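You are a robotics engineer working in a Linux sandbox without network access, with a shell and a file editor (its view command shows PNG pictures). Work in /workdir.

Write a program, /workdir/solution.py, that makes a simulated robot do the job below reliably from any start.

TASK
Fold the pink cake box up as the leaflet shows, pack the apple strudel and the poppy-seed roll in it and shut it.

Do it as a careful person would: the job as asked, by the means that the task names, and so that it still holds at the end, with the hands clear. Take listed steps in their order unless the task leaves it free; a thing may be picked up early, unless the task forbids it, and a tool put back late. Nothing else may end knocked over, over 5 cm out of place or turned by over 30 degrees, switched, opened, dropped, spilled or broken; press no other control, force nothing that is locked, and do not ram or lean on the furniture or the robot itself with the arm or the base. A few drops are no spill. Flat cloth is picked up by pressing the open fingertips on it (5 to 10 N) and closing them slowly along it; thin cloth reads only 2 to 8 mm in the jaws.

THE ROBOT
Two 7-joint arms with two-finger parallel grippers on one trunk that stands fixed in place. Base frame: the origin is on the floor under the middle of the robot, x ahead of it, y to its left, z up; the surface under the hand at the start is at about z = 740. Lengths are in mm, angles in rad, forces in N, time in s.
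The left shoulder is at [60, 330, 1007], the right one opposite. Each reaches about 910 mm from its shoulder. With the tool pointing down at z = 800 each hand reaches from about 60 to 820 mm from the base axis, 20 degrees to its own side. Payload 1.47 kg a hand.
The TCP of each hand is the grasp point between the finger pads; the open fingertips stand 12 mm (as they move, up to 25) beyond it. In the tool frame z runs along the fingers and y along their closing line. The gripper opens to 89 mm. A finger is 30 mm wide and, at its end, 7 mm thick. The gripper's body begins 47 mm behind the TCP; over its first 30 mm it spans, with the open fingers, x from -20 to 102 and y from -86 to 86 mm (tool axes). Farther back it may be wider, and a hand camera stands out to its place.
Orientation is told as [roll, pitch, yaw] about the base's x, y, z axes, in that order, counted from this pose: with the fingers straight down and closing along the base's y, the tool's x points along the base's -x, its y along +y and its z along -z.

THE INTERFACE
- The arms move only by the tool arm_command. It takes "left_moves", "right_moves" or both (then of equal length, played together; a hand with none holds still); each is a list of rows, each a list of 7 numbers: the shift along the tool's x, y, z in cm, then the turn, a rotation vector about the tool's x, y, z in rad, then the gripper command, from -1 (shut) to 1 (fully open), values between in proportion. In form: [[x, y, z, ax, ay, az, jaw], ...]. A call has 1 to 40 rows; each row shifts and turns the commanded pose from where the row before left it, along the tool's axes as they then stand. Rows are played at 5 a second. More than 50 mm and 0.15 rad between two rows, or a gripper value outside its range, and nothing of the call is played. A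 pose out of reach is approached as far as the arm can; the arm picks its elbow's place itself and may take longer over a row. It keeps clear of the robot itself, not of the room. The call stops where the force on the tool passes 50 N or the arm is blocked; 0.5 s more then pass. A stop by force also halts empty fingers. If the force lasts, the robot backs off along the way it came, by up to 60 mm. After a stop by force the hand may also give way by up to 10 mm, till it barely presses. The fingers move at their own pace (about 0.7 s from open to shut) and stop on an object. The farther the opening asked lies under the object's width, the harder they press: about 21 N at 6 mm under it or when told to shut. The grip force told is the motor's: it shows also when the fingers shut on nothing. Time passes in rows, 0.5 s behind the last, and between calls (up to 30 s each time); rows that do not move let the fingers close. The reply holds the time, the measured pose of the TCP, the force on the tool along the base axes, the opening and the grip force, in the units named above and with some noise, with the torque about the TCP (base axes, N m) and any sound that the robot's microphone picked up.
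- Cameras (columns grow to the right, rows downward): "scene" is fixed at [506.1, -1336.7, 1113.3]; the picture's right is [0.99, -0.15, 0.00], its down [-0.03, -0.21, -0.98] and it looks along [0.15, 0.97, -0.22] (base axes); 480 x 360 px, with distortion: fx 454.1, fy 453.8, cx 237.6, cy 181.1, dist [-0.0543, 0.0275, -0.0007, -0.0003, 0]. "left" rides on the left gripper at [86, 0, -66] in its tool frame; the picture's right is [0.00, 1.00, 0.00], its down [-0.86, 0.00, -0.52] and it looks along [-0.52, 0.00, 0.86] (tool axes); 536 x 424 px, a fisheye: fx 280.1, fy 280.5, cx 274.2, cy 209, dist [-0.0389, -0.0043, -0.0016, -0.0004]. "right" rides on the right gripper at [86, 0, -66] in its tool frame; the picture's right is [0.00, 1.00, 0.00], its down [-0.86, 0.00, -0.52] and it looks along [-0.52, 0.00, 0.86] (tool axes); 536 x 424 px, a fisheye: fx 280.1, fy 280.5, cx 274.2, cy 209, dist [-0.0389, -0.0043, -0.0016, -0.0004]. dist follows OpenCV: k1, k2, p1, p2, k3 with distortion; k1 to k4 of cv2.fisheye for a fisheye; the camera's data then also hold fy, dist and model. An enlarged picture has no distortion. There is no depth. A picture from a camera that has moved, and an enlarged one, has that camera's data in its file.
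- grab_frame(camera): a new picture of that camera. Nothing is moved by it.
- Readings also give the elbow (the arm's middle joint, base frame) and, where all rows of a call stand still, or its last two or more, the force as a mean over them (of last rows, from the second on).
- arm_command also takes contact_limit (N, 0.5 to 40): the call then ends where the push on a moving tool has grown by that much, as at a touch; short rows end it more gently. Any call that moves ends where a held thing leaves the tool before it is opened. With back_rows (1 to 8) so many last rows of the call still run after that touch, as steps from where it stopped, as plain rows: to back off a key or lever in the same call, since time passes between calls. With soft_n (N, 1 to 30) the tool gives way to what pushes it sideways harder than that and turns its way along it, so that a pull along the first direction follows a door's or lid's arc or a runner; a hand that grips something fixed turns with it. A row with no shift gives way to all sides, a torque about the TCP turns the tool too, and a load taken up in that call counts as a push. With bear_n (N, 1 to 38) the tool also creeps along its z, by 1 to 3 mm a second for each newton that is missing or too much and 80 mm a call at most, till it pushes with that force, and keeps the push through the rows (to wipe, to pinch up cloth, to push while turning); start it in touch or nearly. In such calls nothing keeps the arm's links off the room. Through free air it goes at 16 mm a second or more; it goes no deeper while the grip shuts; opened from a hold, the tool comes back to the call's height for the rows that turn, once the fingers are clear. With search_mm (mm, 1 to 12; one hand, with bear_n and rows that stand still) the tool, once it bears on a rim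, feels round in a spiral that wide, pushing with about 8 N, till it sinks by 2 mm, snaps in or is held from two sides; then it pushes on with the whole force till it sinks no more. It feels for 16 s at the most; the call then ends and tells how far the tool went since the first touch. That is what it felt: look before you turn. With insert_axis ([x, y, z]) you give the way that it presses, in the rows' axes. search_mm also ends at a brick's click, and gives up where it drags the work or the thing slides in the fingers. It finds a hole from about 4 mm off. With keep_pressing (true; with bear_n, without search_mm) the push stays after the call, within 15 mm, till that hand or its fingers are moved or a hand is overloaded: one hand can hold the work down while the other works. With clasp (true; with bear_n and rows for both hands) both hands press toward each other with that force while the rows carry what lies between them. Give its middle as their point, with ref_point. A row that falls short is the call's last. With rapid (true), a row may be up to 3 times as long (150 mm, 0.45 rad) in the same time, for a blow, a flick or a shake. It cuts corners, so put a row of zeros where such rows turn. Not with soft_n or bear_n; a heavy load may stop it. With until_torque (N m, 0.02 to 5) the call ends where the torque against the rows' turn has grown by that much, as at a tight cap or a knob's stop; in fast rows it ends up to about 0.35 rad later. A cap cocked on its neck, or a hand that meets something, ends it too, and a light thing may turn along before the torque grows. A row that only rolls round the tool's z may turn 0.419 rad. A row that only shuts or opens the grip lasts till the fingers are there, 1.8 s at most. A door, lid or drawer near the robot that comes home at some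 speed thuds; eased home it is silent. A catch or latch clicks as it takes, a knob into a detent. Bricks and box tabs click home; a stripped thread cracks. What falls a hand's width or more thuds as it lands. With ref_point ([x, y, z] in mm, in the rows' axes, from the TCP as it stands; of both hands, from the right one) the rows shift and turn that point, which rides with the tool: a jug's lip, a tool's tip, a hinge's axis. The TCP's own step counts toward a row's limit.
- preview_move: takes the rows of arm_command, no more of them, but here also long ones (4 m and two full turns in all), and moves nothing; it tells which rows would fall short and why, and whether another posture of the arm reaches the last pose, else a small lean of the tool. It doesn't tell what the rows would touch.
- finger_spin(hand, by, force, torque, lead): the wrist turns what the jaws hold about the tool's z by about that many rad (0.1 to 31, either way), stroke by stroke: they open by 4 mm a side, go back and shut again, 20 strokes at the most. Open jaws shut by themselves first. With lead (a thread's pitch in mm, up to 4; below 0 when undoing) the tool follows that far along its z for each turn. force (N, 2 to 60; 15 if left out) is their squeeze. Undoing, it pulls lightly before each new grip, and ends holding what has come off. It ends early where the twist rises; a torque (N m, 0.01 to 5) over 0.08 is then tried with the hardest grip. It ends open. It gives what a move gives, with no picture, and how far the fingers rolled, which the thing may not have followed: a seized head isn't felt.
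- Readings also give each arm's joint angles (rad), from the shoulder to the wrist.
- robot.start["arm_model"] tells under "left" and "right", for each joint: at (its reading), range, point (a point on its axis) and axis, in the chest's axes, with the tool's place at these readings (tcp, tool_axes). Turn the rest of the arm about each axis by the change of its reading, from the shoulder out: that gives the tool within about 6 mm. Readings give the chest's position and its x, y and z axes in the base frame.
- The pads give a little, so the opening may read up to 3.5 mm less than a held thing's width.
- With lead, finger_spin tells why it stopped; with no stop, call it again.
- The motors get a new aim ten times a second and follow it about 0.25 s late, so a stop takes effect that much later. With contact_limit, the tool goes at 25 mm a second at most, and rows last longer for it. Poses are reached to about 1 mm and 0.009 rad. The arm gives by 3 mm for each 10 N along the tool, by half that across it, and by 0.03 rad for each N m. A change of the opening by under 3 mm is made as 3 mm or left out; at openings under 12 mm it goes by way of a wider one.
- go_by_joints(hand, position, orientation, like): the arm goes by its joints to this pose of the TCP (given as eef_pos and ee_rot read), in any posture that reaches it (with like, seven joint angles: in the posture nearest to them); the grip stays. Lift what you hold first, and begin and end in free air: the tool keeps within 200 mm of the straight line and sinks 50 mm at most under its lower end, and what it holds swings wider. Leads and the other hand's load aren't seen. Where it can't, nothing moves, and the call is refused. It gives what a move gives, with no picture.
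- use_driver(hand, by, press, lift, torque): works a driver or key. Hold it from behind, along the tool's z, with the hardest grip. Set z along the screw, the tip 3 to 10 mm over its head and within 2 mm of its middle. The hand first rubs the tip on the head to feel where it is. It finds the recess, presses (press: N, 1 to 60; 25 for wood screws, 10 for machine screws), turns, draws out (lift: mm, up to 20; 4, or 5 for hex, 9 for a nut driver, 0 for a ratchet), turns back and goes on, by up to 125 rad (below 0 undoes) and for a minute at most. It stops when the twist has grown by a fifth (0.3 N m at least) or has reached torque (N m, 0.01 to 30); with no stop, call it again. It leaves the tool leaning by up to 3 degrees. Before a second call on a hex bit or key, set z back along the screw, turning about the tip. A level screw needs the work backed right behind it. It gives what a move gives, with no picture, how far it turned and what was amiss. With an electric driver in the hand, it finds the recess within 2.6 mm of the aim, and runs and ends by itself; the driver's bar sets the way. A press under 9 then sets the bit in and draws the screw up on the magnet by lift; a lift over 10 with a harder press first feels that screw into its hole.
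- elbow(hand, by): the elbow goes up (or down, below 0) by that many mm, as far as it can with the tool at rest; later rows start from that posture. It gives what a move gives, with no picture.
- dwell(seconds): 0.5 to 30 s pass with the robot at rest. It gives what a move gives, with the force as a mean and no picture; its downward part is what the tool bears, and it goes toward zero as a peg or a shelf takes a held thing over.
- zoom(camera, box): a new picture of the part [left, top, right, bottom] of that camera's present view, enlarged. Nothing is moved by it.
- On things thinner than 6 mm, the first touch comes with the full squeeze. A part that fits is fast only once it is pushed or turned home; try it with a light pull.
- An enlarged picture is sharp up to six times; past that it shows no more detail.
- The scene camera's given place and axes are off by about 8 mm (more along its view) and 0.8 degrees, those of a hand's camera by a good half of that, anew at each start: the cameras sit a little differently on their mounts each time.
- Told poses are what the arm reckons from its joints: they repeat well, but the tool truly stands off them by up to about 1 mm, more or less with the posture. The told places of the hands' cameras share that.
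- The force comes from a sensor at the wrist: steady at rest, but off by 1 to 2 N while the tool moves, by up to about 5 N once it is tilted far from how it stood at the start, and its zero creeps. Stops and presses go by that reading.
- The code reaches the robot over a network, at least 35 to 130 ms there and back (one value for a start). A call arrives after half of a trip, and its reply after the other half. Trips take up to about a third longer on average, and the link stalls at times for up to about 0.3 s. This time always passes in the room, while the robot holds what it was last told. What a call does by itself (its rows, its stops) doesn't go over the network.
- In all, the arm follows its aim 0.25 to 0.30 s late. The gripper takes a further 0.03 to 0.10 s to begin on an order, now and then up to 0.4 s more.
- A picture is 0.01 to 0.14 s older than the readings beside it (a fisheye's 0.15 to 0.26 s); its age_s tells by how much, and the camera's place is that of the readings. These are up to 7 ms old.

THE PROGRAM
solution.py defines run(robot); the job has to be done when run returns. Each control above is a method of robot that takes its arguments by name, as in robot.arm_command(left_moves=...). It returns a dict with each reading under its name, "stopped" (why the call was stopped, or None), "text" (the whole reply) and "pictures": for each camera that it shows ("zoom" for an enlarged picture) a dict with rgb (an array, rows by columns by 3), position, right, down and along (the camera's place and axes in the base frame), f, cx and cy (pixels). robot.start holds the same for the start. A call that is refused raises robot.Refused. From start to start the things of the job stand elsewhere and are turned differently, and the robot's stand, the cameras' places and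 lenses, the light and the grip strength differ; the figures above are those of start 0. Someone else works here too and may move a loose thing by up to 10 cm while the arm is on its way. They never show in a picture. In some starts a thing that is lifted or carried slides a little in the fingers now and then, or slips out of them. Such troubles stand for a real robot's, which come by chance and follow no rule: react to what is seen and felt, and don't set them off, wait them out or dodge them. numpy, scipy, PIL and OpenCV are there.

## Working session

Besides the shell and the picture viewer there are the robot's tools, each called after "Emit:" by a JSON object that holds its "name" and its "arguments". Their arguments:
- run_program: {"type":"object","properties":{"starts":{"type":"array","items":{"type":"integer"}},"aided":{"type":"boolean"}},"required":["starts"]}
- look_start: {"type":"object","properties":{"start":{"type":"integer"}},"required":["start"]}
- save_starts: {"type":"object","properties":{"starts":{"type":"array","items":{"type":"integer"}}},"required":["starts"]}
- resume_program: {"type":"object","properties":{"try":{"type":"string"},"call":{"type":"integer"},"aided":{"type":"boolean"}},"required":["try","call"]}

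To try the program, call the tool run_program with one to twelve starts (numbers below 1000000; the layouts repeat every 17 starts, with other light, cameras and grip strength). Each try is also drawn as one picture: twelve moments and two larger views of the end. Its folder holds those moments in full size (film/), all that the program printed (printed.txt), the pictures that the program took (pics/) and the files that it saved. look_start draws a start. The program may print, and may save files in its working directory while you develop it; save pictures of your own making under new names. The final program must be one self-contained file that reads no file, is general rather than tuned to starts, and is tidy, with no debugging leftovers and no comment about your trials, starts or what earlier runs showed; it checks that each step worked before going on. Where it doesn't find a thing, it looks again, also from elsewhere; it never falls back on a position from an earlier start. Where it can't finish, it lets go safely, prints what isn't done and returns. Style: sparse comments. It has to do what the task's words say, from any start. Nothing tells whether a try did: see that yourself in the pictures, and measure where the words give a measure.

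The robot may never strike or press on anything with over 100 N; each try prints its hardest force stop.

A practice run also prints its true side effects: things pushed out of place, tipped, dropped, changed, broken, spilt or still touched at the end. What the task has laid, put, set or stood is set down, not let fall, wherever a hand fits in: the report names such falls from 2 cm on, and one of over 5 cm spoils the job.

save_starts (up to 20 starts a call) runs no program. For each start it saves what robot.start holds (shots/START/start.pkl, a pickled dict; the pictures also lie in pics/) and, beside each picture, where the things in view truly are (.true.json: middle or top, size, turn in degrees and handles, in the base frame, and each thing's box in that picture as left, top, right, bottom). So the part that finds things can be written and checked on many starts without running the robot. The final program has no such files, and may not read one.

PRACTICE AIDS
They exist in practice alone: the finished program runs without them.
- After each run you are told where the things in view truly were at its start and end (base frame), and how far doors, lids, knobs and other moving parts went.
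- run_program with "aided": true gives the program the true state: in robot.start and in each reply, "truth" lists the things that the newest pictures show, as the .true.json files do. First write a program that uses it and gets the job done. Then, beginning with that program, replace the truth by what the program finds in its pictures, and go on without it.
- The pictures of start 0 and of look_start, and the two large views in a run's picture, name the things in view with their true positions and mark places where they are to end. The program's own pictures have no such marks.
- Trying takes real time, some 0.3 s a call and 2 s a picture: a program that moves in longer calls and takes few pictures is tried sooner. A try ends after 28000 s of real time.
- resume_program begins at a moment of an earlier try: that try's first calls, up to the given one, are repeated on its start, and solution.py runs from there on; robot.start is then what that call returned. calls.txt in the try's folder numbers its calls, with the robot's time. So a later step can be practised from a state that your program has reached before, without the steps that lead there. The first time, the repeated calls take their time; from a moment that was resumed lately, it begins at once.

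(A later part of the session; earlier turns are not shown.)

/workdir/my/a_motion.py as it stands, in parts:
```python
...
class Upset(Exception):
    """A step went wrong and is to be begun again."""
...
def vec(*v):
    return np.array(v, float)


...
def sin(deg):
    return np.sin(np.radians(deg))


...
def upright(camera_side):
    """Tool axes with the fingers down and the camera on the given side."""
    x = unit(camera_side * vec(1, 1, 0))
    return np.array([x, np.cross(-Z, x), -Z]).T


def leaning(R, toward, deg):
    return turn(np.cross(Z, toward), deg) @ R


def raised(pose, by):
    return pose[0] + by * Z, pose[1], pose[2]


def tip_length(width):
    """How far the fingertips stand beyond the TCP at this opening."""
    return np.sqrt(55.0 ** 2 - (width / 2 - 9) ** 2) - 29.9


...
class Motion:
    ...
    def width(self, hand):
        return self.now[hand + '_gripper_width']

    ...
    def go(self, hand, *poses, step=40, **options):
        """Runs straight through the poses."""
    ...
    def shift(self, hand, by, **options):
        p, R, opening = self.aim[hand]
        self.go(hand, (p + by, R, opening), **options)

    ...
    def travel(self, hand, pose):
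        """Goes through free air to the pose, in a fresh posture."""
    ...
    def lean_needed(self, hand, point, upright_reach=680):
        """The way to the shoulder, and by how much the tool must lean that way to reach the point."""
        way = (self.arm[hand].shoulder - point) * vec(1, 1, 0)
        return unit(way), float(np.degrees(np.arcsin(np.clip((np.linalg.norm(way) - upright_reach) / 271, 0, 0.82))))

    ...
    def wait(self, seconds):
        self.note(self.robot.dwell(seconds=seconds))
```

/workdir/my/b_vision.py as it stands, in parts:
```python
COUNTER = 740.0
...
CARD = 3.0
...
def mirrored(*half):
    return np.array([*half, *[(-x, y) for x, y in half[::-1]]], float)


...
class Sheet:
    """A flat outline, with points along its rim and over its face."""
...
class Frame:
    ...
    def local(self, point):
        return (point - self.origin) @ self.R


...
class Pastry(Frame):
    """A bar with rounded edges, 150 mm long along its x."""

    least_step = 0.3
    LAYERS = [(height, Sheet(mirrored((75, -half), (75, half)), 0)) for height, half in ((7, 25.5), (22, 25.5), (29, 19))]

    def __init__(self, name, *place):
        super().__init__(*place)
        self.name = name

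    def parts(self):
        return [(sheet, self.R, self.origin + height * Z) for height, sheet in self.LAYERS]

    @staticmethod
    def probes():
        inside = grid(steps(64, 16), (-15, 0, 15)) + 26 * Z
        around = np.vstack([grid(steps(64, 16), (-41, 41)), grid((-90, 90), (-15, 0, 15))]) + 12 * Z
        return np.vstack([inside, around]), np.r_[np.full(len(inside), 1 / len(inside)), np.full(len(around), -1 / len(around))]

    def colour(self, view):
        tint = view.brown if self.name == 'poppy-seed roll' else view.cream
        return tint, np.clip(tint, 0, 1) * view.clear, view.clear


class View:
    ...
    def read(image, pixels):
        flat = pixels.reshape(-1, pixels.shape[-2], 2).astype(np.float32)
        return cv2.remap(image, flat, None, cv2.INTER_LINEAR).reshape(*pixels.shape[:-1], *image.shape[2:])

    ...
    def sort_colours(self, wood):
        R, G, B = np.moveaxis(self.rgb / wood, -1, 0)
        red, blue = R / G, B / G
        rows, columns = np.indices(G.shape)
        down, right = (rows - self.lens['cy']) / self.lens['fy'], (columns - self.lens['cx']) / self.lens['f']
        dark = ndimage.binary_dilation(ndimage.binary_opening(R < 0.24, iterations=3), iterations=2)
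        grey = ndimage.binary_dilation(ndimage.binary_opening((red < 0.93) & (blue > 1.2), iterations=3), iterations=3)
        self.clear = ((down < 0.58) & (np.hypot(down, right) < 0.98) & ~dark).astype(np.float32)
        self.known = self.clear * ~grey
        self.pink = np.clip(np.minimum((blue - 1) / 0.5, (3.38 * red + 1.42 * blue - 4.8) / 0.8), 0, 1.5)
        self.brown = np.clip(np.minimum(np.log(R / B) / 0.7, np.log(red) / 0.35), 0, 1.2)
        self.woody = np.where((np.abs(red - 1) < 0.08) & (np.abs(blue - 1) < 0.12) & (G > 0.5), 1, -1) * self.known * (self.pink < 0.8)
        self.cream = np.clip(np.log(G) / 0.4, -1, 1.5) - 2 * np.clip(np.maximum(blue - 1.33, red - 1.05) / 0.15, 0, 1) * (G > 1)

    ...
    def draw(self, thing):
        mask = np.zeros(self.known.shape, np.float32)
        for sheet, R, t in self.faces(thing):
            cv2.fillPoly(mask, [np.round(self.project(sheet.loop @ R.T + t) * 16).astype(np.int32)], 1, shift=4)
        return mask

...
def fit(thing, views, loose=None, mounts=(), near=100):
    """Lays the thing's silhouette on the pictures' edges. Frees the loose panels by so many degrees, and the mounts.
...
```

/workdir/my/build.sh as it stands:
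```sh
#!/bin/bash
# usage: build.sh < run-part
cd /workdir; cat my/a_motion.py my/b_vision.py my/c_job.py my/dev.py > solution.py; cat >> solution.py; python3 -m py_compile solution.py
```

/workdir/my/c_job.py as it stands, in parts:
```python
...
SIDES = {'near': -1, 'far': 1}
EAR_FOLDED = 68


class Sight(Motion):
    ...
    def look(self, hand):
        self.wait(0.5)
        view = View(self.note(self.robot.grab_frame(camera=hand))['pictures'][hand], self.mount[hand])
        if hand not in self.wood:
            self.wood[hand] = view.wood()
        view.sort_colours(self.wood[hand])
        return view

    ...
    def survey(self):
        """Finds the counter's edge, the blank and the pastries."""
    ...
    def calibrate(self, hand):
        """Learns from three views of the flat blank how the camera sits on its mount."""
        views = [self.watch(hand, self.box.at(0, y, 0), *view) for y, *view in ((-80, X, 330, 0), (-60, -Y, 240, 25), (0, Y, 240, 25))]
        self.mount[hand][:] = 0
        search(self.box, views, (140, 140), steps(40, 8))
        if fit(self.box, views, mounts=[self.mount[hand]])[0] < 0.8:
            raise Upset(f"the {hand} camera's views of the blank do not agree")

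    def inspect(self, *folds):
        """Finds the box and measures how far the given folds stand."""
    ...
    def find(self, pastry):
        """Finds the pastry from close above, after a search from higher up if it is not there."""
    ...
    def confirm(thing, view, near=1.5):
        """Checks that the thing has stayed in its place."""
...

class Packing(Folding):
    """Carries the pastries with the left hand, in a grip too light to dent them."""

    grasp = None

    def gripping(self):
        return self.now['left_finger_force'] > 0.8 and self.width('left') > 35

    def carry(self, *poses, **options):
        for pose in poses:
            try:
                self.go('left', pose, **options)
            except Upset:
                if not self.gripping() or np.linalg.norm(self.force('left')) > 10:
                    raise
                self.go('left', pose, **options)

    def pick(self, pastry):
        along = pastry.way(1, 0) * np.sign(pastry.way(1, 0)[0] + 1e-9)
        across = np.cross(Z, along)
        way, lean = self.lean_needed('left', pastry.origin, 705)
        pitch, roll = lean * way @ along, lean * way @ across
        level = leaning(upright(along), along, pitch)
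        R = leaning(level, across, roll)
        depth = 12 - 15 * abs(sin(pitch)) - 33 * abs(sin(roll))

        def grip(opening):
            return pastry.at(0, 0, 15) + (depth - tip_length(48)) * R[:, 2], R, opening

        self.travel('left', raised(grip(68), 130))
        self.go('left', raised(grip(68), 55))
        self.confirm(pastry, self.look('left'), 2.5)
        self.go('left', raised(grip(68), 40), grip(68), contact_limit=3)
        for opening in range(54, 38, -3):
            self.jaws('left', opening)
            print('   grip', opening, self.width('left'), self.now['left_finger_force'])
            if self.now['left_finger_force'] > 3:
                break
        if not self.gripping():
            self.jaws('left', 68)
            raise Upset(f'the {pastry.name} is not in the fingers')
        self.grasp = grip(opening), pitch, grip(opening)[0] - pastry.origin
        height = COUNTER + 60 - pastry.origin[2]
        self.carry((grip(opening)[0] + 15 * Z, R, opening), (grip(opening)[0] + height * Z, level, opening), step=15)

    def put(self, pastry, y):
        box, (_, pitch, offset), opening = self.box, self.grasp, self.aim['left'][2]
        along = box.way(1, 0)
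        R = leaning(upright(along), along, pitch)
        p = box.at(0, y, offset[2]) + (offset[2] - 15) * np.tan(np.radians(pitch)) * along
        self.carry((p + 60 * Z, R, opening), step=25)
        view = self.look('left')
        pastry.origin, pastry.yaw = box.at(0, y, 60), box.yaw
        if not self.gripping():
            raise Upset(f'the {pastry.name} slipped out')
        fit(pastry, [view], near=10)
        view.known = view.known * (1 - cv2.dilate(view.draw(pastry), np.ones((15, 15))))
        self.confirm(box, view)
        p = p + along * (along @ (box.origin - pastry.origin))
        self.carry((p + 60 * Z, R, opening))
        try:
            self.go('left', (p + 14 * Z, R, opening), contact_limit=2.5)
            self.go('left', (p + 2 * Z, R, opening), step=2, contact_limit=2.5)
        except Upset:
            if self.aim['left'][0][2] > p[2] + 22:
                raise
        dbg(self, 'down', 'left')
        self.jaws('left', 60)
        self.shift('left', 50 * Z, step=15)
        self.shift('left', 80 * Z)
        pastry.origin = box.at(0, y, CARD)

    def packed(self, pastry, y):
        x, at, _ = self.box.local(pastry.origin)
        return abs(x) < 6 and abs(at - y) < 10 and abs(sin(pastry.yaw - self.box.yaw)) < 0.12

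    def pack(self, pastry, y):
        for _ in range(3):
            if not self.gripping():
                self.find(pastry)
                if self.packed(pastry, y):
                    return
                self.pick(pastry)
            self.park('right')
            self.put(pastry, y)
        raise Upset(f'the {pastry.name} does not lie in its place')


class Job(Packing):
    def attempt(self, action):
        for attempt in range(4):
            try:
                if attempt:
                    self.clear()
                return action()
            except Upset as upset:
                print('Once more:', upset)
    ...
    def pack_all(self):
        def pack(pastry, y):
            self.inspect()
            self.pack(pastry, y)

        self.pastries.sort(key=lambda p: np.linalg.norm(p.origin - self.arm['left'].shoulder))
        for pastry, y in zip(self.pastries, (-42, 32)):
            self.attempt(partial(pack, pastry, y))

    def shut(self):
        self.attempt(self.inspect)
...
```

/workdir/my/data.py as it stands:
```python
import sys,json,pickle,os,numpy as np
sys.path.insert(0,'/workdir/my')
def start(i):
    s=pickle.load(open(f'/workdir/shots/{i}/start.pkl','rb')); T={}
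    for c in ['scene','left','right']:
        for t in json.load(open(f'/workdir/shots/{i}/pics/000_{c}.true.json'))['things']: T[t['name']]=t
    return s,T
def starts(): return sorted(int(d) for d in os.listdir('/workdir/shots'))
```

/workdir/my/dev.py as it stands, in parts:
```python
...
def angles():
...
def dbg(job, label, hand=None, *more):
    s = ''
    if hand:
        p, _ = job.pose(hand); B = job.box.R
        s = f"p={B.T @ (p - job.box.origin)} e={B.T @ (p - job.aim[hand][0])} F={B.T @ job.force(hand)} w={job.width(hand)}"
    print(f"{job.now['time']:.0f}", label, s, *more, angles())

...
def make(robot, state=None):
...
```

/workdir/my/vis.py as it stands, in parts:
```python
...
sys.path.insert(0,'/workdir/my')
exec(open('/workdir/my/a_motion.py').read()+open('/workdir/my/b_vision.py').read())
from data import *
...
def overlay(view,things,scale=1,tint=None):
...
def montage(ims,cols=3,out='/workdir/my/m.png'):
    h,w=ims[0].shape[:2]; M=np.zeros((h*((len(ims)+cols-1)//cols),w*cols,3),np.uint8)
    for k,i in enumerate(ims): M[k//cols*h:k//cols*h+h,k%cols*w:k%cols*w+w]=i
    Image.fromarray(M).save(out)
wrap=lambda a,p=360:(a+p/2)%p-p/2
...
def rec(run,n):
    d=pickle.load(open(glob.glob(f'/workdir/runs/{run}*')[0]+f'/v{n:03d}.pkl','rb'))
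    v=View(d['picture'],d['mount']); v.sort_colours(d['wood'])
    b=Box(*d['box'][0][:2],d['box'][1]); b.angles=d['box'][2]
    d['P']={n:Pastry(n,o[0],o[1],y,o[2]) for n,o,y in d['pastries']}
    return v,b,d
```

View /workdir/my/m.png

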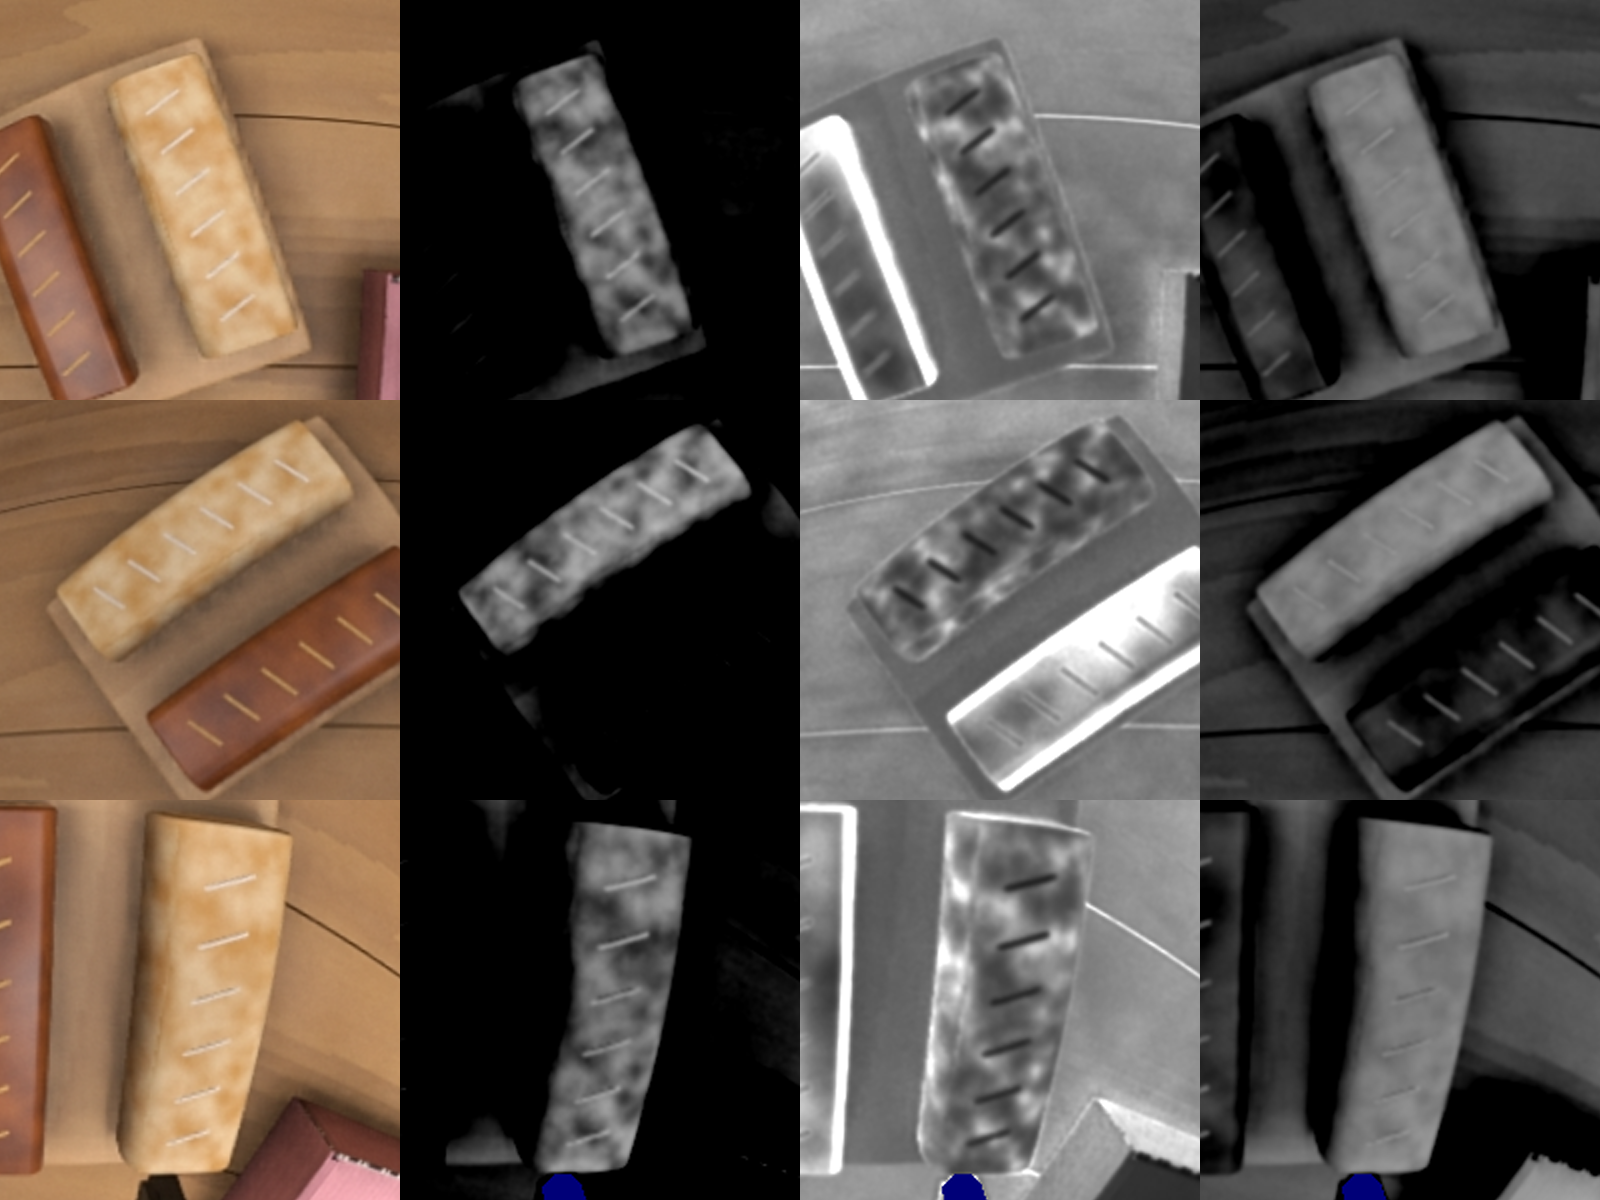

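```bash
cd /workdir; python3 - <<'EOF'
s=open('my/b_vision.py').read()
s=s.replace("""        tint = view.brown if self.name == 'poppy-seed roll' else view.cream
        return tint, np.clip(tint, 0, 1) * view.clear, view.clear""","""        tint, match = (view.brown, view.brown) if self.name == 'poppy-seed roll' else (view.bright, view.cream)
        return tint, np.clip(match, 0, 1) * view.clear, view.clear""")
s=s.replace("""        self.cream = np.clip(np.log(G)""","""        self.bright = np.clip(np.log(R) / 0.3, -1, 1.5) - 2 * self.pink
        self.cream = np.clip(np.log(G)""")
open('my/b_vision.py','w').write(s)
EOF
cat > my/t5.py <<'EOF'
exec(open('/workdir/my/vis.py').read())
V=[]
for run,ns in (('055_start0',(1,38,39)),('055_start15',(1,34,35)),('056_start15',(1,2,3,4,5,6))):
    last=rec(run,ns[-1])[2]['mount']
    for n in ns:
        v,b,d=rec(run,n); v.mount=last if run[:3]=='055' else v.mount
        V.append((run,n,v,d))
def test(k,layers,show=False):
    Pastry.LAYERS=[(h, Sheet(mirrored((l, -w), (l, w)), 0)) for h,w,l in layers]
    out=[]
    for run,n,v,d in V:
        T=d['truth']
        if k not in d['fresh']: continue
        for dx in (3,):
            P=Pastry(k,*(np.array(T[k]['centre'][:2])+dx),T[k]['yaw']+90+1,T[k]['centre'][2]-15)
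            sh,do=fit(P,[v]); e=(P.origin+15*Z-T[k]['centre'])@P.R
            out.append((sh,*e[:2],wrap(P.yaw-T[k]['yaw']-90)))
            if show: print(run,n,f'{np.linalg.norm(v.eye-P.origin):.0f} {sh:.2f} {do:.1f}',e[:2],f'{out[-1][-1]:.1f}')
    out=np.array(out); return out[:,0].mean(),np.sqrt((out[:,1:]**2).mean(0))
if __name__=='__main__':
  for k in ('apple strudel','poppy-seed roll'):
    print(k)
    for layers in ([(7,25.5,75),(22,25.5,75),(29,19,75)],[(7,25,73),(21,25,73),(29,18,72)],[(20,25,74),(29,19,72)],[(22,24,73),(29,19,72)],[(26,23,73)],[(4,23,73),(10,25,73),(20,25,73),(29,18,71)],[(12,25,73),(21,25,73),(29,18,71)]):
        r=test(k,layers); print(layers,round(r[0],2),r[1])
EOF
python3 my/t5.py
```

```text
apple strudel
[(7, 25.5, 75), (22, 25.5, 75), (29, 19, 75)] 0.59 [4.  3.4 0.8]
[(7, 25, 73), (21, 25, 73), (29, 18, 72)] 0.65 [2.2 3.3 0.7]
[(20, 25, 74), (29, 19, 72)] 0.71 [3.1 1.8 1. ]
[(22, 24, 73), (29, 19, 72)] 0.68 [1.5 1.8 1.3]
[(26, 23, 73)] 0.64 [1.  2.8 1. ]
[(4, 23, 73), (10, 25, 73), (20, 25, 73), (29, 18, 71)] 0.67 [2.6 3.2 0.7]
[(12, 25, 73), (21, 25, 73), (29, 18, 71)] 0.67 [2.2 2.7 0.7]
poppy-seed roll
[(7, 25.5, 75), (22, 25.5, 75), (29, 19, 75)] 0.63 [36.   2.1  1. ]
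[(7, 25, 73), (21, 25, 73), (29, 18, 72)] 0.69 [1.6 1.6 2.1]
[(20, 25, 74), (29, 19, 72)] 0.71 [1.3 2.7 0.8]
[(22, 24, 73), (29, 19, 72)] 0.63 [1.2 1.8 1.9]
[(26, 23, 73)] 0.57 [1.  3.1 1.1]
[(4, 23, 73), (10, 25, 73), (20, 25, 73), (29, 18, 71)] 0.75 [2.  2.5 0.7]
[(12, 25, 73), (21, 25, 73), (29, 18, 71)] 0.74 [1.9 1.9 2.1]
```

```bash
cd /workdir; python3 - <<'EOF'
s=open('my/b_vision.py').read()
s=s.replace("LAYERS = [(height, Sheet(mirrored((75, -half), (75, half)), 0)) for height, half in ((7, 25.5), (22, 25.5), (29, 19))]",
"LAYERS = [(z, Sheet(mirrored((x, -y), (x, y)), 0)) for x, y, z in ((73, 25, 12), (73, 25, 21), (71, 18, 29))]")
open('my/b_vision.py','w').write(s)
s=open('my/c_job.py').read()
a=s.index("class Packing(Folding):"); b=s.index("class Job(Packing):")
s=s[:a]+'''class Packing(Folding):
    """Carries the pastries low with the left hand, in a grip too light to dent them."""

    def squeeze(self):
        """The grip force at rest, as the mean of a few readings."""
        forces = []
        for _ in range(3):
            self.wait(0.5)
            forces.append(self.now['left_finger_force'])
        return np.mean(forces)

    def carry(self, pose, **options):
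        """A soft thing in a light grip is at times told as lost while it is still there."""
        for _ in range(20):
            try:
                return self.go('left', pose, **options)
            except Upset as upset:
                if 'left the tool' not in str(upset):
                    raise
                if pose[2] == self.grip and self.squeeze() < 0.8:
                    raise
        raise Upset('the pastry does not stay in the fingers')

    def pick(self, pastry):
        """Grips the pastry across its middle. Returns the pose that would set it down at a given place."""
        along = pastry.way(1, 0) * np.sign(pastry.way(1, 0)[0] + 1e-9)
        across = np.cross(Z, along)
        way, lean = self.lean_needed('left', pastry.origin, 705)
        pitch, roll = lean * way @ along, lean * way @ across
        R = leaning(leaning(upright(along), along, pitch), across, roll)
        reach = 12 - 15 * abs(sin(pitch)) - 33 * abs(sin(roll)) - tip_length(46)
        self.travel('left', (pastry.at(0, 0, 145) + reach * R[:, 2], R, 68))
        self.shift('left', -45 * Z)
        self.confirm(pastry, self.look('left'), 2.5)
        p, self.grip = pastry.at(0, 0, 15) + reach * R[:, 2], None
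        self.go('left', (p + 40 * Z, R, 68), (p, R, 68), contact_limit=3)
        for opening in range(51, 35, -3):
            self.carry((p, R, opening))
            force = self.squeeze()
            print('   grip', opening, self.width('left'), round(force, 1))
            if force > 2.2:
                break
        else:
            raise Upset(f'the {pastry.name} is not in the fingers')
        self.grip = opening
        self.carry((p + 12 * Z, R, opening), step=12)

        def pose(place, heading):
            tool = leaning(upright(heading), heading, pitch)
            return place + 15 * Z + reach * tool[:, 2], tool, opening

        return pose, along

    def set_down(self, pose):
        p, R, opening = pose
        self.carry(raised(pose, 22), step=8, contact_limit=2.5)
        try:
            self.carry(raised(pose, 1), step=2, contact_limit=2)
        except Upset as upset:
            print('   set down', upset)
        dbg(self, 'down', 'left')

    def let_go(self):
        self.grip = None
        p, R, _ = self.aim['left']
        self.carry((p, R, 60))
        self.wait(0.5)
        self.shift('left', 45 * Z, step=15)
        self.shift('left', 70 * Z)

    def pack(self, pastry, y):
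        box, home = self.box, pastry.origin
        pose, along = self.pick(pastry)
        try:
            self.carry(pose(vec(*home[:2], COUNTER + CARRIED), along), step=15)
            self.carry(pose(box.at(0, y, CARRIED), box.way(1, 0)), step=25)
            view = self.look('left')
            pastry.origin, pastry.yaw = box.at(0, y, CARRIED), box.yaw
            self.confirm(pastry, view, 5)
            off = pastry.origin - box.at(0, y, CARRIED)
            view.known = view.known * (1 - cv2.dilate(view.draw(pastry), np.ones((15, 15))))
            self.confirm(box, view)
            place = box.at(-off @ box.way(1, 0), y, CARD)
            self.carry(pose(place + (CARRIED - CARD) * Z, box.way(1, 0)))
            self.set_down(pose(place, box.way(1, 0)))
            pastry.origin = box.at(0, y, CARD)
        except Upset:
            if self.squeeze() > 0.8:
                self.carry((vec(*self.aim['left'][0][:2], pose(box.at(0, 0, CARRIED), along)[0][2]), *self.aim['left'][1:]))
                self.carry(pose(vec(*home[:2], COUNTER + CARRIED), along), step=25)
                self.set_down(pose(home, along))
                pastry.origin = home
            raise
        finally:
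            self.let_go()

    def packed(self, pastry, y):
        x, at, _ = self.box.local(pastry.origin)
        return abs(x) < 6 and abs(at - y) < 10 and abs(sin(pastry.yaw - self.box.yaw)) < 0.12


'''+s[b:]
s=s.replace("EAR_FOLDED = 68\n","EAR_FOLDED = 68\nCARRIED = 58\n")
s=s.replace('''        def pack(pastry, y):
            self.inspect()
            self.pack(pastry, y)
''','''        def pack(pastry, y):
            for _ in range(3):
                self.inspect()
                self.find(pastry)
                if self.packed(pastry, y):
                    return
                self.pack(pastry, y)
            raise Upset(f'the {pastry.name} does not lie in its place')
''')
open('my/c_job.py','w').write(s)
EOF
(cat <<'EOF'
def run(robot):
    job=make(robot)
    job.survey(); job.goal=job.box; job.calibrate('left')
    job.pastries.sort(key=lambda p: np.linalg.norm(p.origin - job.arm['left'].shoulder))
    job.box.angles['lid']=0
    for pastry,y in zip(job.pastries,(-42,32)):
        def f():
            job.find(pastry)
            job.pack(pastry,y)
            job.find(pastry); print(job.box.local(pastry.origin), job.packed(pastry,y))
        job.attempt(f)
EOF
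) | my/build.sh
```

```text
(no output)
```

Emit:
{"name": "run_program", "arguments": {"starts": [6,0], "aided": true}}

```text
start 6: the program crashed; ended at 180 s after 136 calls; force stops 0; side effects: none; picture: runs/057_start6/film.png
truly, at the start (base frame, mm): pink cake box middle [588.0, -74.0, 741.0], turned -169.0 degrees; apple strudel middle [830.0, 161.0, 769.0], turned -180.0 degrees; pink cake box inside top [589.0, -76.0, 743.0], turned -169.0 degrees; poppy-seed roll middle [746.0, 161.0, 769.0], turned -180.0 degrees; pink cake box right side middle [475.0, -95.0, 741.0], turned to 0.0 degrees (shut 90.0, open 0.0); pink cake box right back ear middle [497.0, -214.0, 741.0], turned to 0.0 degrees (shut 90.0, open 0.0); pink cake box inner wall middle [556.0, 98.0, 741.0], turned to 0.0 degrees (shut 90.0, open 0.0); pink cake box right front ear middle [452.0, 25.0, 741.0], turned to -0.0 degrees (shut 90.0, open 0.0); pink cake box back wall middle [611.0, -193.0, 741.0], turned to -0.0 degrees (shut 90.0, open 0.0); pink cake box wall top middle [561.0, 71.0, 741.0], turned to -0.0 degrees (shut 90.0, open 0.0); pink cake box right lid wing middle [528.0, -329.0, 741.0], turned to 0.0 degrees (shut 90.0, open 0.0); pink cake box front wall middle [566.0, 45.0, 741.0], turned to -0.0 degrees (shut 90.0, open 0.0); pink cake box lid middle [632.0, -306.0, 741.0], turned to 0.0 degrees (shut 90.0, open 0.0); pink cake box left side middle [702.0, -53.0, 741.0], turned to 0.0 degrees (shut 90.0, open 0.0); pink cake box left back ear middle [724.0, -171.0, 741.0], turned to 0.0 degrees (shut 90.0, open 0.0); pink cake box left front ear middle [679.0, 67.0, 741.0], turned to -0.0 degrees (shut 90.0, open 0.0)
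truly, at the end (base frame, mm): pink cake box middle [588.0, -74.0, 741.0], turned -169.0 degrees; apple strudel middle [826.0, 166.0, 769.0], turned -180.0 degrees; pink cake box inside top [589.0, -76.0, 743.0], turned -169.0 degrees; poppy-seed roll middle [598.0, -115.0, 758.0], turned -80.0 degrees; cooling board middle [788.0, 161.0, 747.0], turned -180.0 degrees; pink cake box left front ear middle [679.0, 67.0, 742.0], turned to -0.0 degrees (shut 90.0, open 0.0); leaven crock middle [1010.0, 300.0, 821.0], turned -90.0 degrees; pink cake box left side middle [702.0, -53.0, 741.0], turned to 0.0 degrees (shut 90.0, open 0.0); pink cake box inner wall middle [556.0, 98.0, 741.0], turned to -0.0 degrees (shut 90.0, open 0.0); pink cake box wall top middle [561.0, 71.0, 741.0], turned to -0.0 degrees (shut 90.0, open 0.0); pink cake box front wall middle [566.0, 45.0, 741.0], turned to -0.0 degrees (shut 90.0, open 0.0); pink cake box left back ear middle [724.0, -171.0, 741.0], turned to 0.0 degrees (shut 90.0, open 0.0); pink cake box right lid wing middle [528.0, -329.0, 741.0], turned to 0.0 degrees (shut 90.0, open 0.0); cake box leaflet middle [963.0, -204.0, 873.0], turned -76.0 degrees; pink cake box lid flap middle [652.0, -416.0, 741.0], turned to -0.0 degrees (shut 90.0, open 0.0); pink cake box right front ear middle [452.0, 25.0, 742.0], turned to -0.0 degrees (shut 90.0, open 0.0)
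truly, parts that move: pink cake box right side turns from 90 (shut) to 0 (open) degrees: 0 at the start, 0 to 0 on the way, 0 at the end; pink cake box right back ear turns from 90 (shut) to 0 (open) degrees: 0 at the start, 0 to 0 on the way, 0 at the end; pink cake box inner wall turns from 90 (shut) to 0 (open) degrees: 0 at the start, 0 to 0 on the way, -0 at the end; pink cake box right front ear turns from 90 (shut) to 0 (open) degrees: -0 at the start, -0 to -0 on the way, -0 at the end; pink cake box back wall turns from 90 (shut) to 0 (open) degrees: -0 at the start, -0 to -0 on the way, 0 at the end; pink cake box wall top turns from 90 (shut) to 0 (open) degrees: -0 at the start, -0 to -0 on the way, -0 at the end; pink cake box right lid wing turns from 90 (shut) to 0 (open) degrees: 0 at the start, 0 to 0 on the way, 0 at the end; pink cake box front wall turns from 90 (shut) to 0 (open) degrees: -0 at the start, -0 to -0 on the way, -0 at the end
 grip 48 48.8 1.8
   grip 45 45.1 4.1
  ! left hand out of reach, approached as far as the arm can: row 1 (row 1: the arm is stretched; short by 4.0 mm and 0.035 rad) [[0.2, 1.33, 0.06, 0.45, -0.04, 1.12, -1.35]]
  ! left hand out of reach, approached as far as the arm can: row 1 (row 1: the arm is stretched; short by 4.0 mm and 0.122 rad) [[0.2, 1.28, 0.04, 0.48, -0.03, 1.14, -1.35]]
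  ! left hand out of reach, approached as far as the arm can: row 1 (row 1: the arm is stretched; short by 7.0 mm and 0.07 rad) [[0.2, 1.32, 0.04, 0.39, -0.02, 1.19, -1.35]]
  ! left hand out of reach, approached as far as the arm can: row 3 (row 3: the arm is stretched; short by 16.0 mm and 0.0 rad) [[0.2, 1.25, 0.04, 0.44, -0.02, 1.2, -1.35]]
Once more: the left hand fell short of a pose
    v17 apple share=0.88 doubt=1.3 err=[-1.   4.1  0. ] 0
    v17 apple share=0.56 doubt=1.6 err=[ -1.1   8.1 -14. ] 0
    v18 apple share=0.90 doubt=1.0 err=[ 0.6 -0.7  0. ] 0
   grip 51 51.1 0.7
  STOP stopped in row 1 (left hand): the held thing left the tool; the commanded pose is now the measured one
   grip 48 48.8 1.1
   grip 45 45.1 3.8
  ! left hand out of reach, approached as far as the arm can: row 1 (row 1: the arm is stretched; short by 5.0 mm and 0.035 rad) [[0.21, 1.35, -0.02, 0.41, 0.03, 1.14, 1.76]]
  ! left hand out of reach, approached as far as the arm can: row 1 (row 1: the arm is stretched; short by 4.0 mm and 0.122 rad) [[0.21, 1.36, -0.02, 0.31, 0.03, 1.23, 1.76]]
  ! left hand out of reach, approached as far as the arm can: row 1 (row 1: the arm is stretched; short by 8.0 mm and 0.07 rad) [[0.21, 1.35, -0.02, 0.34, 0.03, 1.22, 1.76]]
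  ! left hand out of reach, approached as far as the arm can: row 2 (row 2: the arm is stretched; short by 8.0 mm and 0.0 rad) [[0.21, 1.27, -0.02, 0.43, 0.03, 1.21, 1.76]]
Once more: the left hand fell short of a pose
  ! left hand out of reach, approached as far as the arm can: row 2 (row 2: the arm is stretched; short by 20.0 mm and 0.0 rad) [[0.21, 1.26, -0.02, 0.41, 0.03, 1.24, 1.76]]
Once more: the left hand fell short of a pose
Traceback (most recent call last):
  File "solution.py", line 1192, in run
    job.attempt(f)
    ~~~~~~~~~~~^^^
  File "solution.py", line 1026, in attempt
    raise Failed
<run_path>.Failed

start 0: the program crashed; ended at 137 s after 93 calls; force stops 0; side effects: cake poppy broken; cake board is still touched; picture: runs/057_start0/film.png
truly, at the start (base frame, mm): pink cake box middle [607.0, -113.0, 741.0], turned 175.0 degrees; apple strudel middle [800.0, 210.0, 769.0], turned -145.0 degrees; pink cake box inside top [607.0, -115.0, 743.0], turned 175.0 degrees; poppy-seed roll middle [731.0, 162.0, 769.0], turned -145.0 degrees; pink cake box right front ear middle [502.0, 18.0, 741.0], turned to -0.0 degrees (shut 90.0, open 0.0); pink cake box right back ear middle [482.0, -223.0, 741.0], turned to 0.0 degrees (shut 90.0, open 0.0); pink cake box right side middle [492.0, -104.0, 741.0], turned to 0.0 degrees (shut 90.0, open 0.0); pink cake box inner wall middle [622.0, 61.0, 741.0], turned to 0.0 degrees (shut 90.0, open 0.0); pink cake box right lid wing middle [481.0, -343.0, 741.0], turned to 0.0 degrees (shut 90.0, open 0.0); pink cake box wall top middle [619.0, 34.0, 741.0], turned to -0.0 degrees (shut 90.0, open 0.0); pink cake box front wall middle [617.0, 7.0, 741.0], turned to -0.0 degrees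 (shut 90.0, open 0.0); pink cake box back wall middle [597.0, -234.0, 741.0], turned to -0.0 degrees (shut 90.0, open 0.0); pink cake box lid middle [587.0, -349.0, 741.0], turned to 0.0 degrees (shut 90.0, open 0.0); cooling board middle [765.0, 186.0, 747.0], turned -145.0 degrees; pink cake box left back ear middle [712.0, -243.0, 741.0], turned to 0.0 degrees (shut 90.0, open 0.0); pink cake box lid flap middle [578.0, -459.0, 741.0], turned to 0.0 degrees (shut 90.0, open 0.0)
truly, at the end (base frame, mm): pink cake box middle [607.0, -113.0, 741.0], turned 175.0 degrees; apple strudel middle [800.0, 210.0, 769.0], turned -145.0 degrees; pink cake box inside top [607.0, -115.0, 743.0], turned 175.0 degrees; poppy-seed roll middle [734.0, 158.0, 769.0], turned -145.0 degrees; cooling board middle [765.0, 186.0, 747.0], turned -145.0 degrees; pink cake box inner wall middle [622.0, 61.0, 741.0], turned to 0.0 degrees (shut 90.0, open 0.0); pink cake box left front ear middle [732.0, -1.0, 741.0], turned to -0.0 degrees (shut 90.0, open 0.0); pink cake box wall top middle [619.0, 34.0, 741.0], turned to -0.0 degrees (shut 90.0, open 0.0); pink cake box front wall middle [617.0, 7.0, 741.0], turned to -0.0 degrees (shut 90.0, open 0.0); pink cake box right front ear middle [502.0, 18.0, 741.0], turned to -0.0 degrees (shut 90.0, open 0.0); pink cake box left side middle [722.0, -123.0, 741.0], turned to 0.0 degrees (shut 90.0, open 0.0); leaven crock middle [1010.0, 300.0, 821.0], turned -90.0 degrees; pink cake box lid flap middle [578.0, -459.0, 741.0], turned to 0.0 degrees (shut 90.0, open 0.0); pink cake box right side middle [492.0, -104.0, 741.0], turned to 0.0 degrees (shut 90.0, open 0.0); pink cake box right lid wing middle [481.0, -343.0, 741.0], turned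 to 0.0 degrees (shut 90.0, open 0.0); pink cake box lid middle [587.0, -349.0, 741.0], turned to 0.0 degrees (shut 90.0, open 0.0)
truly, parts that move: pink cake box right front ear turns from 90 (shut) to 0 (open) degrees: -0 at the start, -0 to -0 on the way, -0 at the end; pink cake box right back ear turns from 90 (shut) to 0 (open) degrees: 0 at the start, 0 to 0 on the way, 0 at the end; pink cake box right side turns from 90 (shut) to 0 (open) degrees: 0 at the start, 0 to 0 on the way, 0 at the end; pink cake box inner wall turns from 90 (shut) to 0 (open) degrees: 0 at the start, 0 to 0 on the way, 0 at the end; pink cake box right lid wing turns from 90 (shut) to 0 (open) degrees: 0 at the start, 0 to 0 on the way, 0 at the end; pink cake box wall top turns from 90 (shut) to 0 (open) degrees: -0 at the start, -0 to -0 on the way, -0 at the end; pink cake box front wall turns from 90 (shut) to 0 (open) degrees: -0 at the start, -0 to -0 on the way, -0 at the end; pink cake box back wall turns from 90 (shut) to 0 (open) degrees: -0 at the start, -0 to -0 on the way, -0 at the end
ing left the tool; the commanded pose is now the measured one
   grip 45 45.1 1.8
  STOP stopped in row 1 (left hand): the held thing left the tool; the commanded pose is now the measured one
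   grip 42 42.4 2.2
  ! left hand out of reach, approached as far as the arm can: row 14 (row 14: the arm is stretched; short by 17.0 mm and 0.035 rad) [[0.71, 1.34, -0.07, 0.32, 0.07, 1.48, 0.56]]
85 down p=[ 99.8 281.7  41.7] e=[-0.2 -0.4  0.4] F=[-0.5 -0.  -1.4] w=42.1  |607 -113 -5
Once more: the left hand fell short of a pose
    v8 poppy share=0.47 doubt=1.8 err=[ 0.1 -2.3  0. ] -1
    v8 poppy share=0.59 doubt=2.0 err=[  3.6  -4.9 -14. ] -1
    v9 poppy share=0.74 doubt=2.6 err=[  3.3  -3.6 -14. ] -1
  STOP stopped in row 3 (left hand): the force on the tool changed by as much as was asked; the commanded pose now lies on the row's line, as far along as the tool got
Once more: stopped in row 3 (left hand): the force on the tool changed by as much as was asked; the commanded pose now lies on the row's line, as far along as the tool got
    v10 poppy share=0.50 doubt=1.8 err=[-0.2 -2.2  0. ] -1
    v10 poppy share=0.63 doubt=2.0 err=[  3.3  -4.5 -14. ] -1
    v11 poppy share=0.75 doubt=2.5 err=[  0.7   0.6 -14. ] -1
  STOP stopped in row 3 (left hand): the force on the tool changed by as much as was asked; the commanded pose now lies on the row's line, as far along as the tool got
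Once more: stopped in row 3 (left hand): the force on the tool changed by as much as was asked; the commanded pose now lies on the row's line, as far along as the tool got
    v12 poppy share=0.47 doubt=1.7 err=[ 0.2 -2.5  0. ] -1
    v12 poppy share=0.62 doubt=1.9 err=[  3.8  -5.3 -14. ] -1
    v13 poppy share=0.74 doubt=2.6 err=[  3.8  -4.1 -14. ] -1
  STOP stopped in row 3 (left hand): the force on the tool changed by as much as was asked; the commanded pose now lies on the row's line, as far along as the tool got
Once more: stopped in row 3 (left hand): the force on the tool changed by as much as was asked; the commanded pose now lies on the row's line, as far along as the tool got
Traceback (most recent call last):
  File "solution.py", line 1192, in run
    job.attempt(f)
    ~~~~~~~~~~~^^^
  File "solution.py", line 1026, in attempt
    raise Failed
<run_path>.Failed
```

```bash
cd /workdir; cut -c1-200 runs/057_start0/printed.txt | head -40; echo; cut -c1-200 runs/057_start6/printed.txt | head -50; cat > my/t4.py <<'EOF'
exec(open('/workdir/my/vis.py').read())
ims=[]
for run,n in (('057_start0',6),('057_start0',7),('057_start0',8),('057_start0',9),('057_start6',8),('057_start6',9)):
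    v,b,d=rec(run,n)
    ims.append(overlay(v,[]))
montage(ims)
EOF
python3 my/t4.py
```

```text
    v2 apple share=1.02 doubt=4.2 err=[3.2 3.  0. ] -0
    v2 poppy share=0.77 doubt=3.3 err=[-0.2  0.4  0. ] -0
    v5 pink  share=0.99 doubt=1.1 err=[ 0.9  1.6 -0.2] mount=[-1.7 -2.2  5.8  0.  -0.2  0. ]
    v6 poppy share=0.81 doubt=1.5 err=[ 2.  -1.5  0. ] -1
    v6 poppy share=0.45 doubt=1.9 err=[  4.9  -4.4 -14. ] -1
    v7 poppy share=0.86 doubt=1.0 err=[0.  1.5 0. ] -1
   grip 51 51.3 0.5
  STOP stopped in row 1 (left hand): the held thing left the tool; the commanded pose is now the measured one
   grip 48 48.3 1.6
  STOP stopped in row 1 (left hand): the held thing left the tool; the commanded pose is now the measured one
  STOP stopped in row 1 (left hand): the held thing left the tool; the commanded pose is now the measured one
   grip 45 45.1 1.8
  STOP stopped in row 1 (left hand): the held thing left the tool; the commanded pose is now the measured one
   grip 42 42.4 2.2
  ! left hand out of reach, approached as far as the arm can: row 14 (row 14: the arm is stretched; short by 17.0 mm and 0.035 rad) [[0.71, 1.34, -0.07, 0.32, 0.07, 1.48, 0.56]]
85 down p=[ 99.8 281.7  41.7] e=[-0.2 -0.4  0.4] F=[-0.5 -0.  -1.4] w=42.1  |607 -113 -5
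Once more: the left hand fell short of a pose
    v8 poppy share=0.47 doubt=1.8 err=[ 0.1 -2.3  0. ] -1
    v8 poppy share=0.59 doubt=2.0 err=[  3.6  -4.9 -14. ] -1
    v9 poppy share=0.74 doubt=2.6 err=[  3.3  -3.6 -14. ] -1
  STOP stopped in row 3 (left hand): the force on the tool changed by as much as was asked; the commanded pose now lies on the row's line, as far along as the tool got
Once more: stopped in row 3 (left hand): the force on the tool changed by as much as was asked; the commanded pose now lies on the row's line, as far along as the tool got
    v10 poppy share=0.50 doubt=1.8 err=[-0.2 -2.2  0. ] -1
    v10 poppy share=0.63 doubt=2.0 err=[  3.3  -4.5 -14. ] -1
    v11 poppy share=0.75 doubt=2.5 err=[  0.7   0.6 -14. ] -1
  STOP stopped in row 3 (left hand): the force on the tool changed by as much as was asked; the commanded pose now lies on the row's line, as far along as the tool got
Once more: stopped in row 3 (left hand): the force on the tool changed by as much as was asked; the commanded pose now lies on the row's line, as far along as the tool got
    v12 poppy share=0.47 doubt=1.7 err=[ 0.2 -2.5  0. ] -1
    v12 poppy share=0.62 doubt=1.9 err=[  3.8  -5.3 -14. ] -1
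    v13 poppy share=0.74 doubt=2.6 err=[  3.8  -4.1 -14. ] -1
  STOP stopped in row 3 (left hand): the force on the tool changed by as much as was asked; the commanded pose now lies on the row's line, as far along as the tool got
Once more: stopped in row 3 (left hand): the force on the tool changed by as much as was asked; the commanded pose now lies on the row's line, as far along as the tool got
Traceback (most recent call last):
  File "solution.py", line 1192, in run
    job.attempt(f)
    ~~~~~~~~~~~^^^

    v2 apple share=0.91 doubt=5.3 err=[  21.6 -245.4    0. ] 14
    v2 poppy share=0.67 doubt=3.3 err=[-3.1 -0.6  0. ] 1
    v5 pink  share=0.97 doubt=1.1 err=[ 0.2  0.3 -0.5] mount=[ 2.6 -1.1  2.5  0.2 -0.3  0.2]
    v6 poppy share=0.82 doubt=1.5 err=[-0.4  3.3  0. ] 0
    v6 poppy share=0.39 doubt=2.2 err=[ -1.4   7.2 -14. ] 1
    v7 poppy share=0.89 doubt=1.0 err=[-0.3  0.4  0. ] 0
   grip 51 51.1 0.5
   grip 48 46.8 2.2
    v8 poppy share=0.64 doubt=1.3 err=[-2.3 -1.4  0. ] 0
    v8 pink  share=0.98 doubt=0.9 err=[ 0.6 -0.  -0.8]
69 down p=[  2.4 -42.1  31.1] e=[-0.  -0.1  0.8] F=[-0.7  0.1 -1.5] w=46.8  |588 -74 11
    v11 poppy share=0.87 doubt=1.5 err=[1.9 1.6 0. ] 0
[  4.1 -40.8   3. ] True
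    v12 apple share=0.49 doubt=3.4 err=[  87.9 -219.5    0. ] -7
    v12 apple share=0.51 doubt=3.4 err=[  95.5 -224.1  -14. ] -9
Once more: it found no way there; nothing moved
    v13 apple share=0.34 doubt=3.5 err=[  86.2 -321.9    0. ] 32
    v13 apple share=0.37 doubt=3.2 err=[  90.8 -331.3  -14. ] 33
    v15 apple share=0.85 doubt=1.3 err=[-1.2  4.2  0. ] 1
    v15 apple share=0.60 doubt=1.6 err=[ -1.5   8.1 -14. ] 1
    v16 apple share=0.72 doubt=1.0 err=[-1.2  0.1  0. ] 0
   grip 51 51.6 1.9
  STOP stopped in row 1 (left hand): the held thing left the tool; the commanded pose is now the measured one
   grip 48 48.8 1.8
   grip 45 45.1 4.1
  ! left hand out of reach, approached as far as the arm can: row 1 (row 1: the arm is stretched; short by 4.0 mm and 0.035 rad) [[0.2, 1.33, 0.06, 0.45, -0.04, 1.12, -1.35]]
  ! left hand out of reach, approached as far as the arm can: row 1 (row 1: the arm is stretched; short by 4.0 mm and 0.122 rad) [[0.2, 1.28, 0.04, 0.48, -0.03, 1.14, -1.35]]
  ! left hand out of reach, approached as far as the arm can: row 1 (row 1: the arm is stretched; short by 7.0 mm and 0.07 rad) [[0.2, 1.32, 0.04, 0.39, -0.02, 1.19, -1.35]]
  ! left hand out of reach, approached as far as the arm can: row 3 (row 3: the arm is stretched; short by 16.0 mm and 0.0 rad) [[0.2, 1.25, 0.04, 0.44, -0.02, 1.2, -1.35]]
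Once more: the left hand fell short of a pose
    v17 apple share=0.88 doubt=1.3 err=[-1.   4.1  0. ] 0
    v17 apple share=0.56 doubt=1.6 err=[ -1.1   8.1 -14. ] 0
    v18 apple share=0.90 doubt=1.0 err=[ 0.6 -0.7  0. ] 0
   grip 51 51.1 0.7
  STOP stopped in row 1 (left hand): the held thing left the tool; the commanded pose is now the measured one
   grip 48 48.8 1.1
   grip 45 45.1 3.8
  ! left hand out of reach, approached as far as the arm can: row 1 (row 1: the arm is stretched; short by 5.0 mm and 0.035 rad) [[0.21, 1.35, -0.02, 0.41, 0.03, 1.14, 1.76]]
  ! left hand out of reach, approached as far as the arm can: row 1 (row 1: the arm is stretched; short by 4.0 mm and 0.122 rad) [[0.21, 1.36, -0.02, 0.31, 0.03, 1.23, 1.76]]
  ! left hand out of reach, approached as far as the arm can: row 1 (row 1: the arm is stretched; short by 8.0 mm and 0.07 rad) [[0.21, 1.35, -0.02, 0.34, 0.03, 1.22, 1.76]]
  ! left hand out of reach, approached as far as the arm can: row 2 (row 2: the arm is stretched; short by 8.0 mm and 0.0 rad) [[0.21, 1.27, -0.02, 0.43, 0.03, 1.21, 1.76]]
Once more: the left hand fell short of a pose
  ! left hand out of reach, approached as far as the arm can: row 2 (row 2: the arm is stretched; short by 20.0 mm and 0.0 rad) [[0.21, 1.26, -0.02, 0.41, 0.03, 1.24, 1.76]]
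Once more: the left hand fell short of a pose
Traceback (most recent call last):
  File "solution.py", line 1192, in run
```

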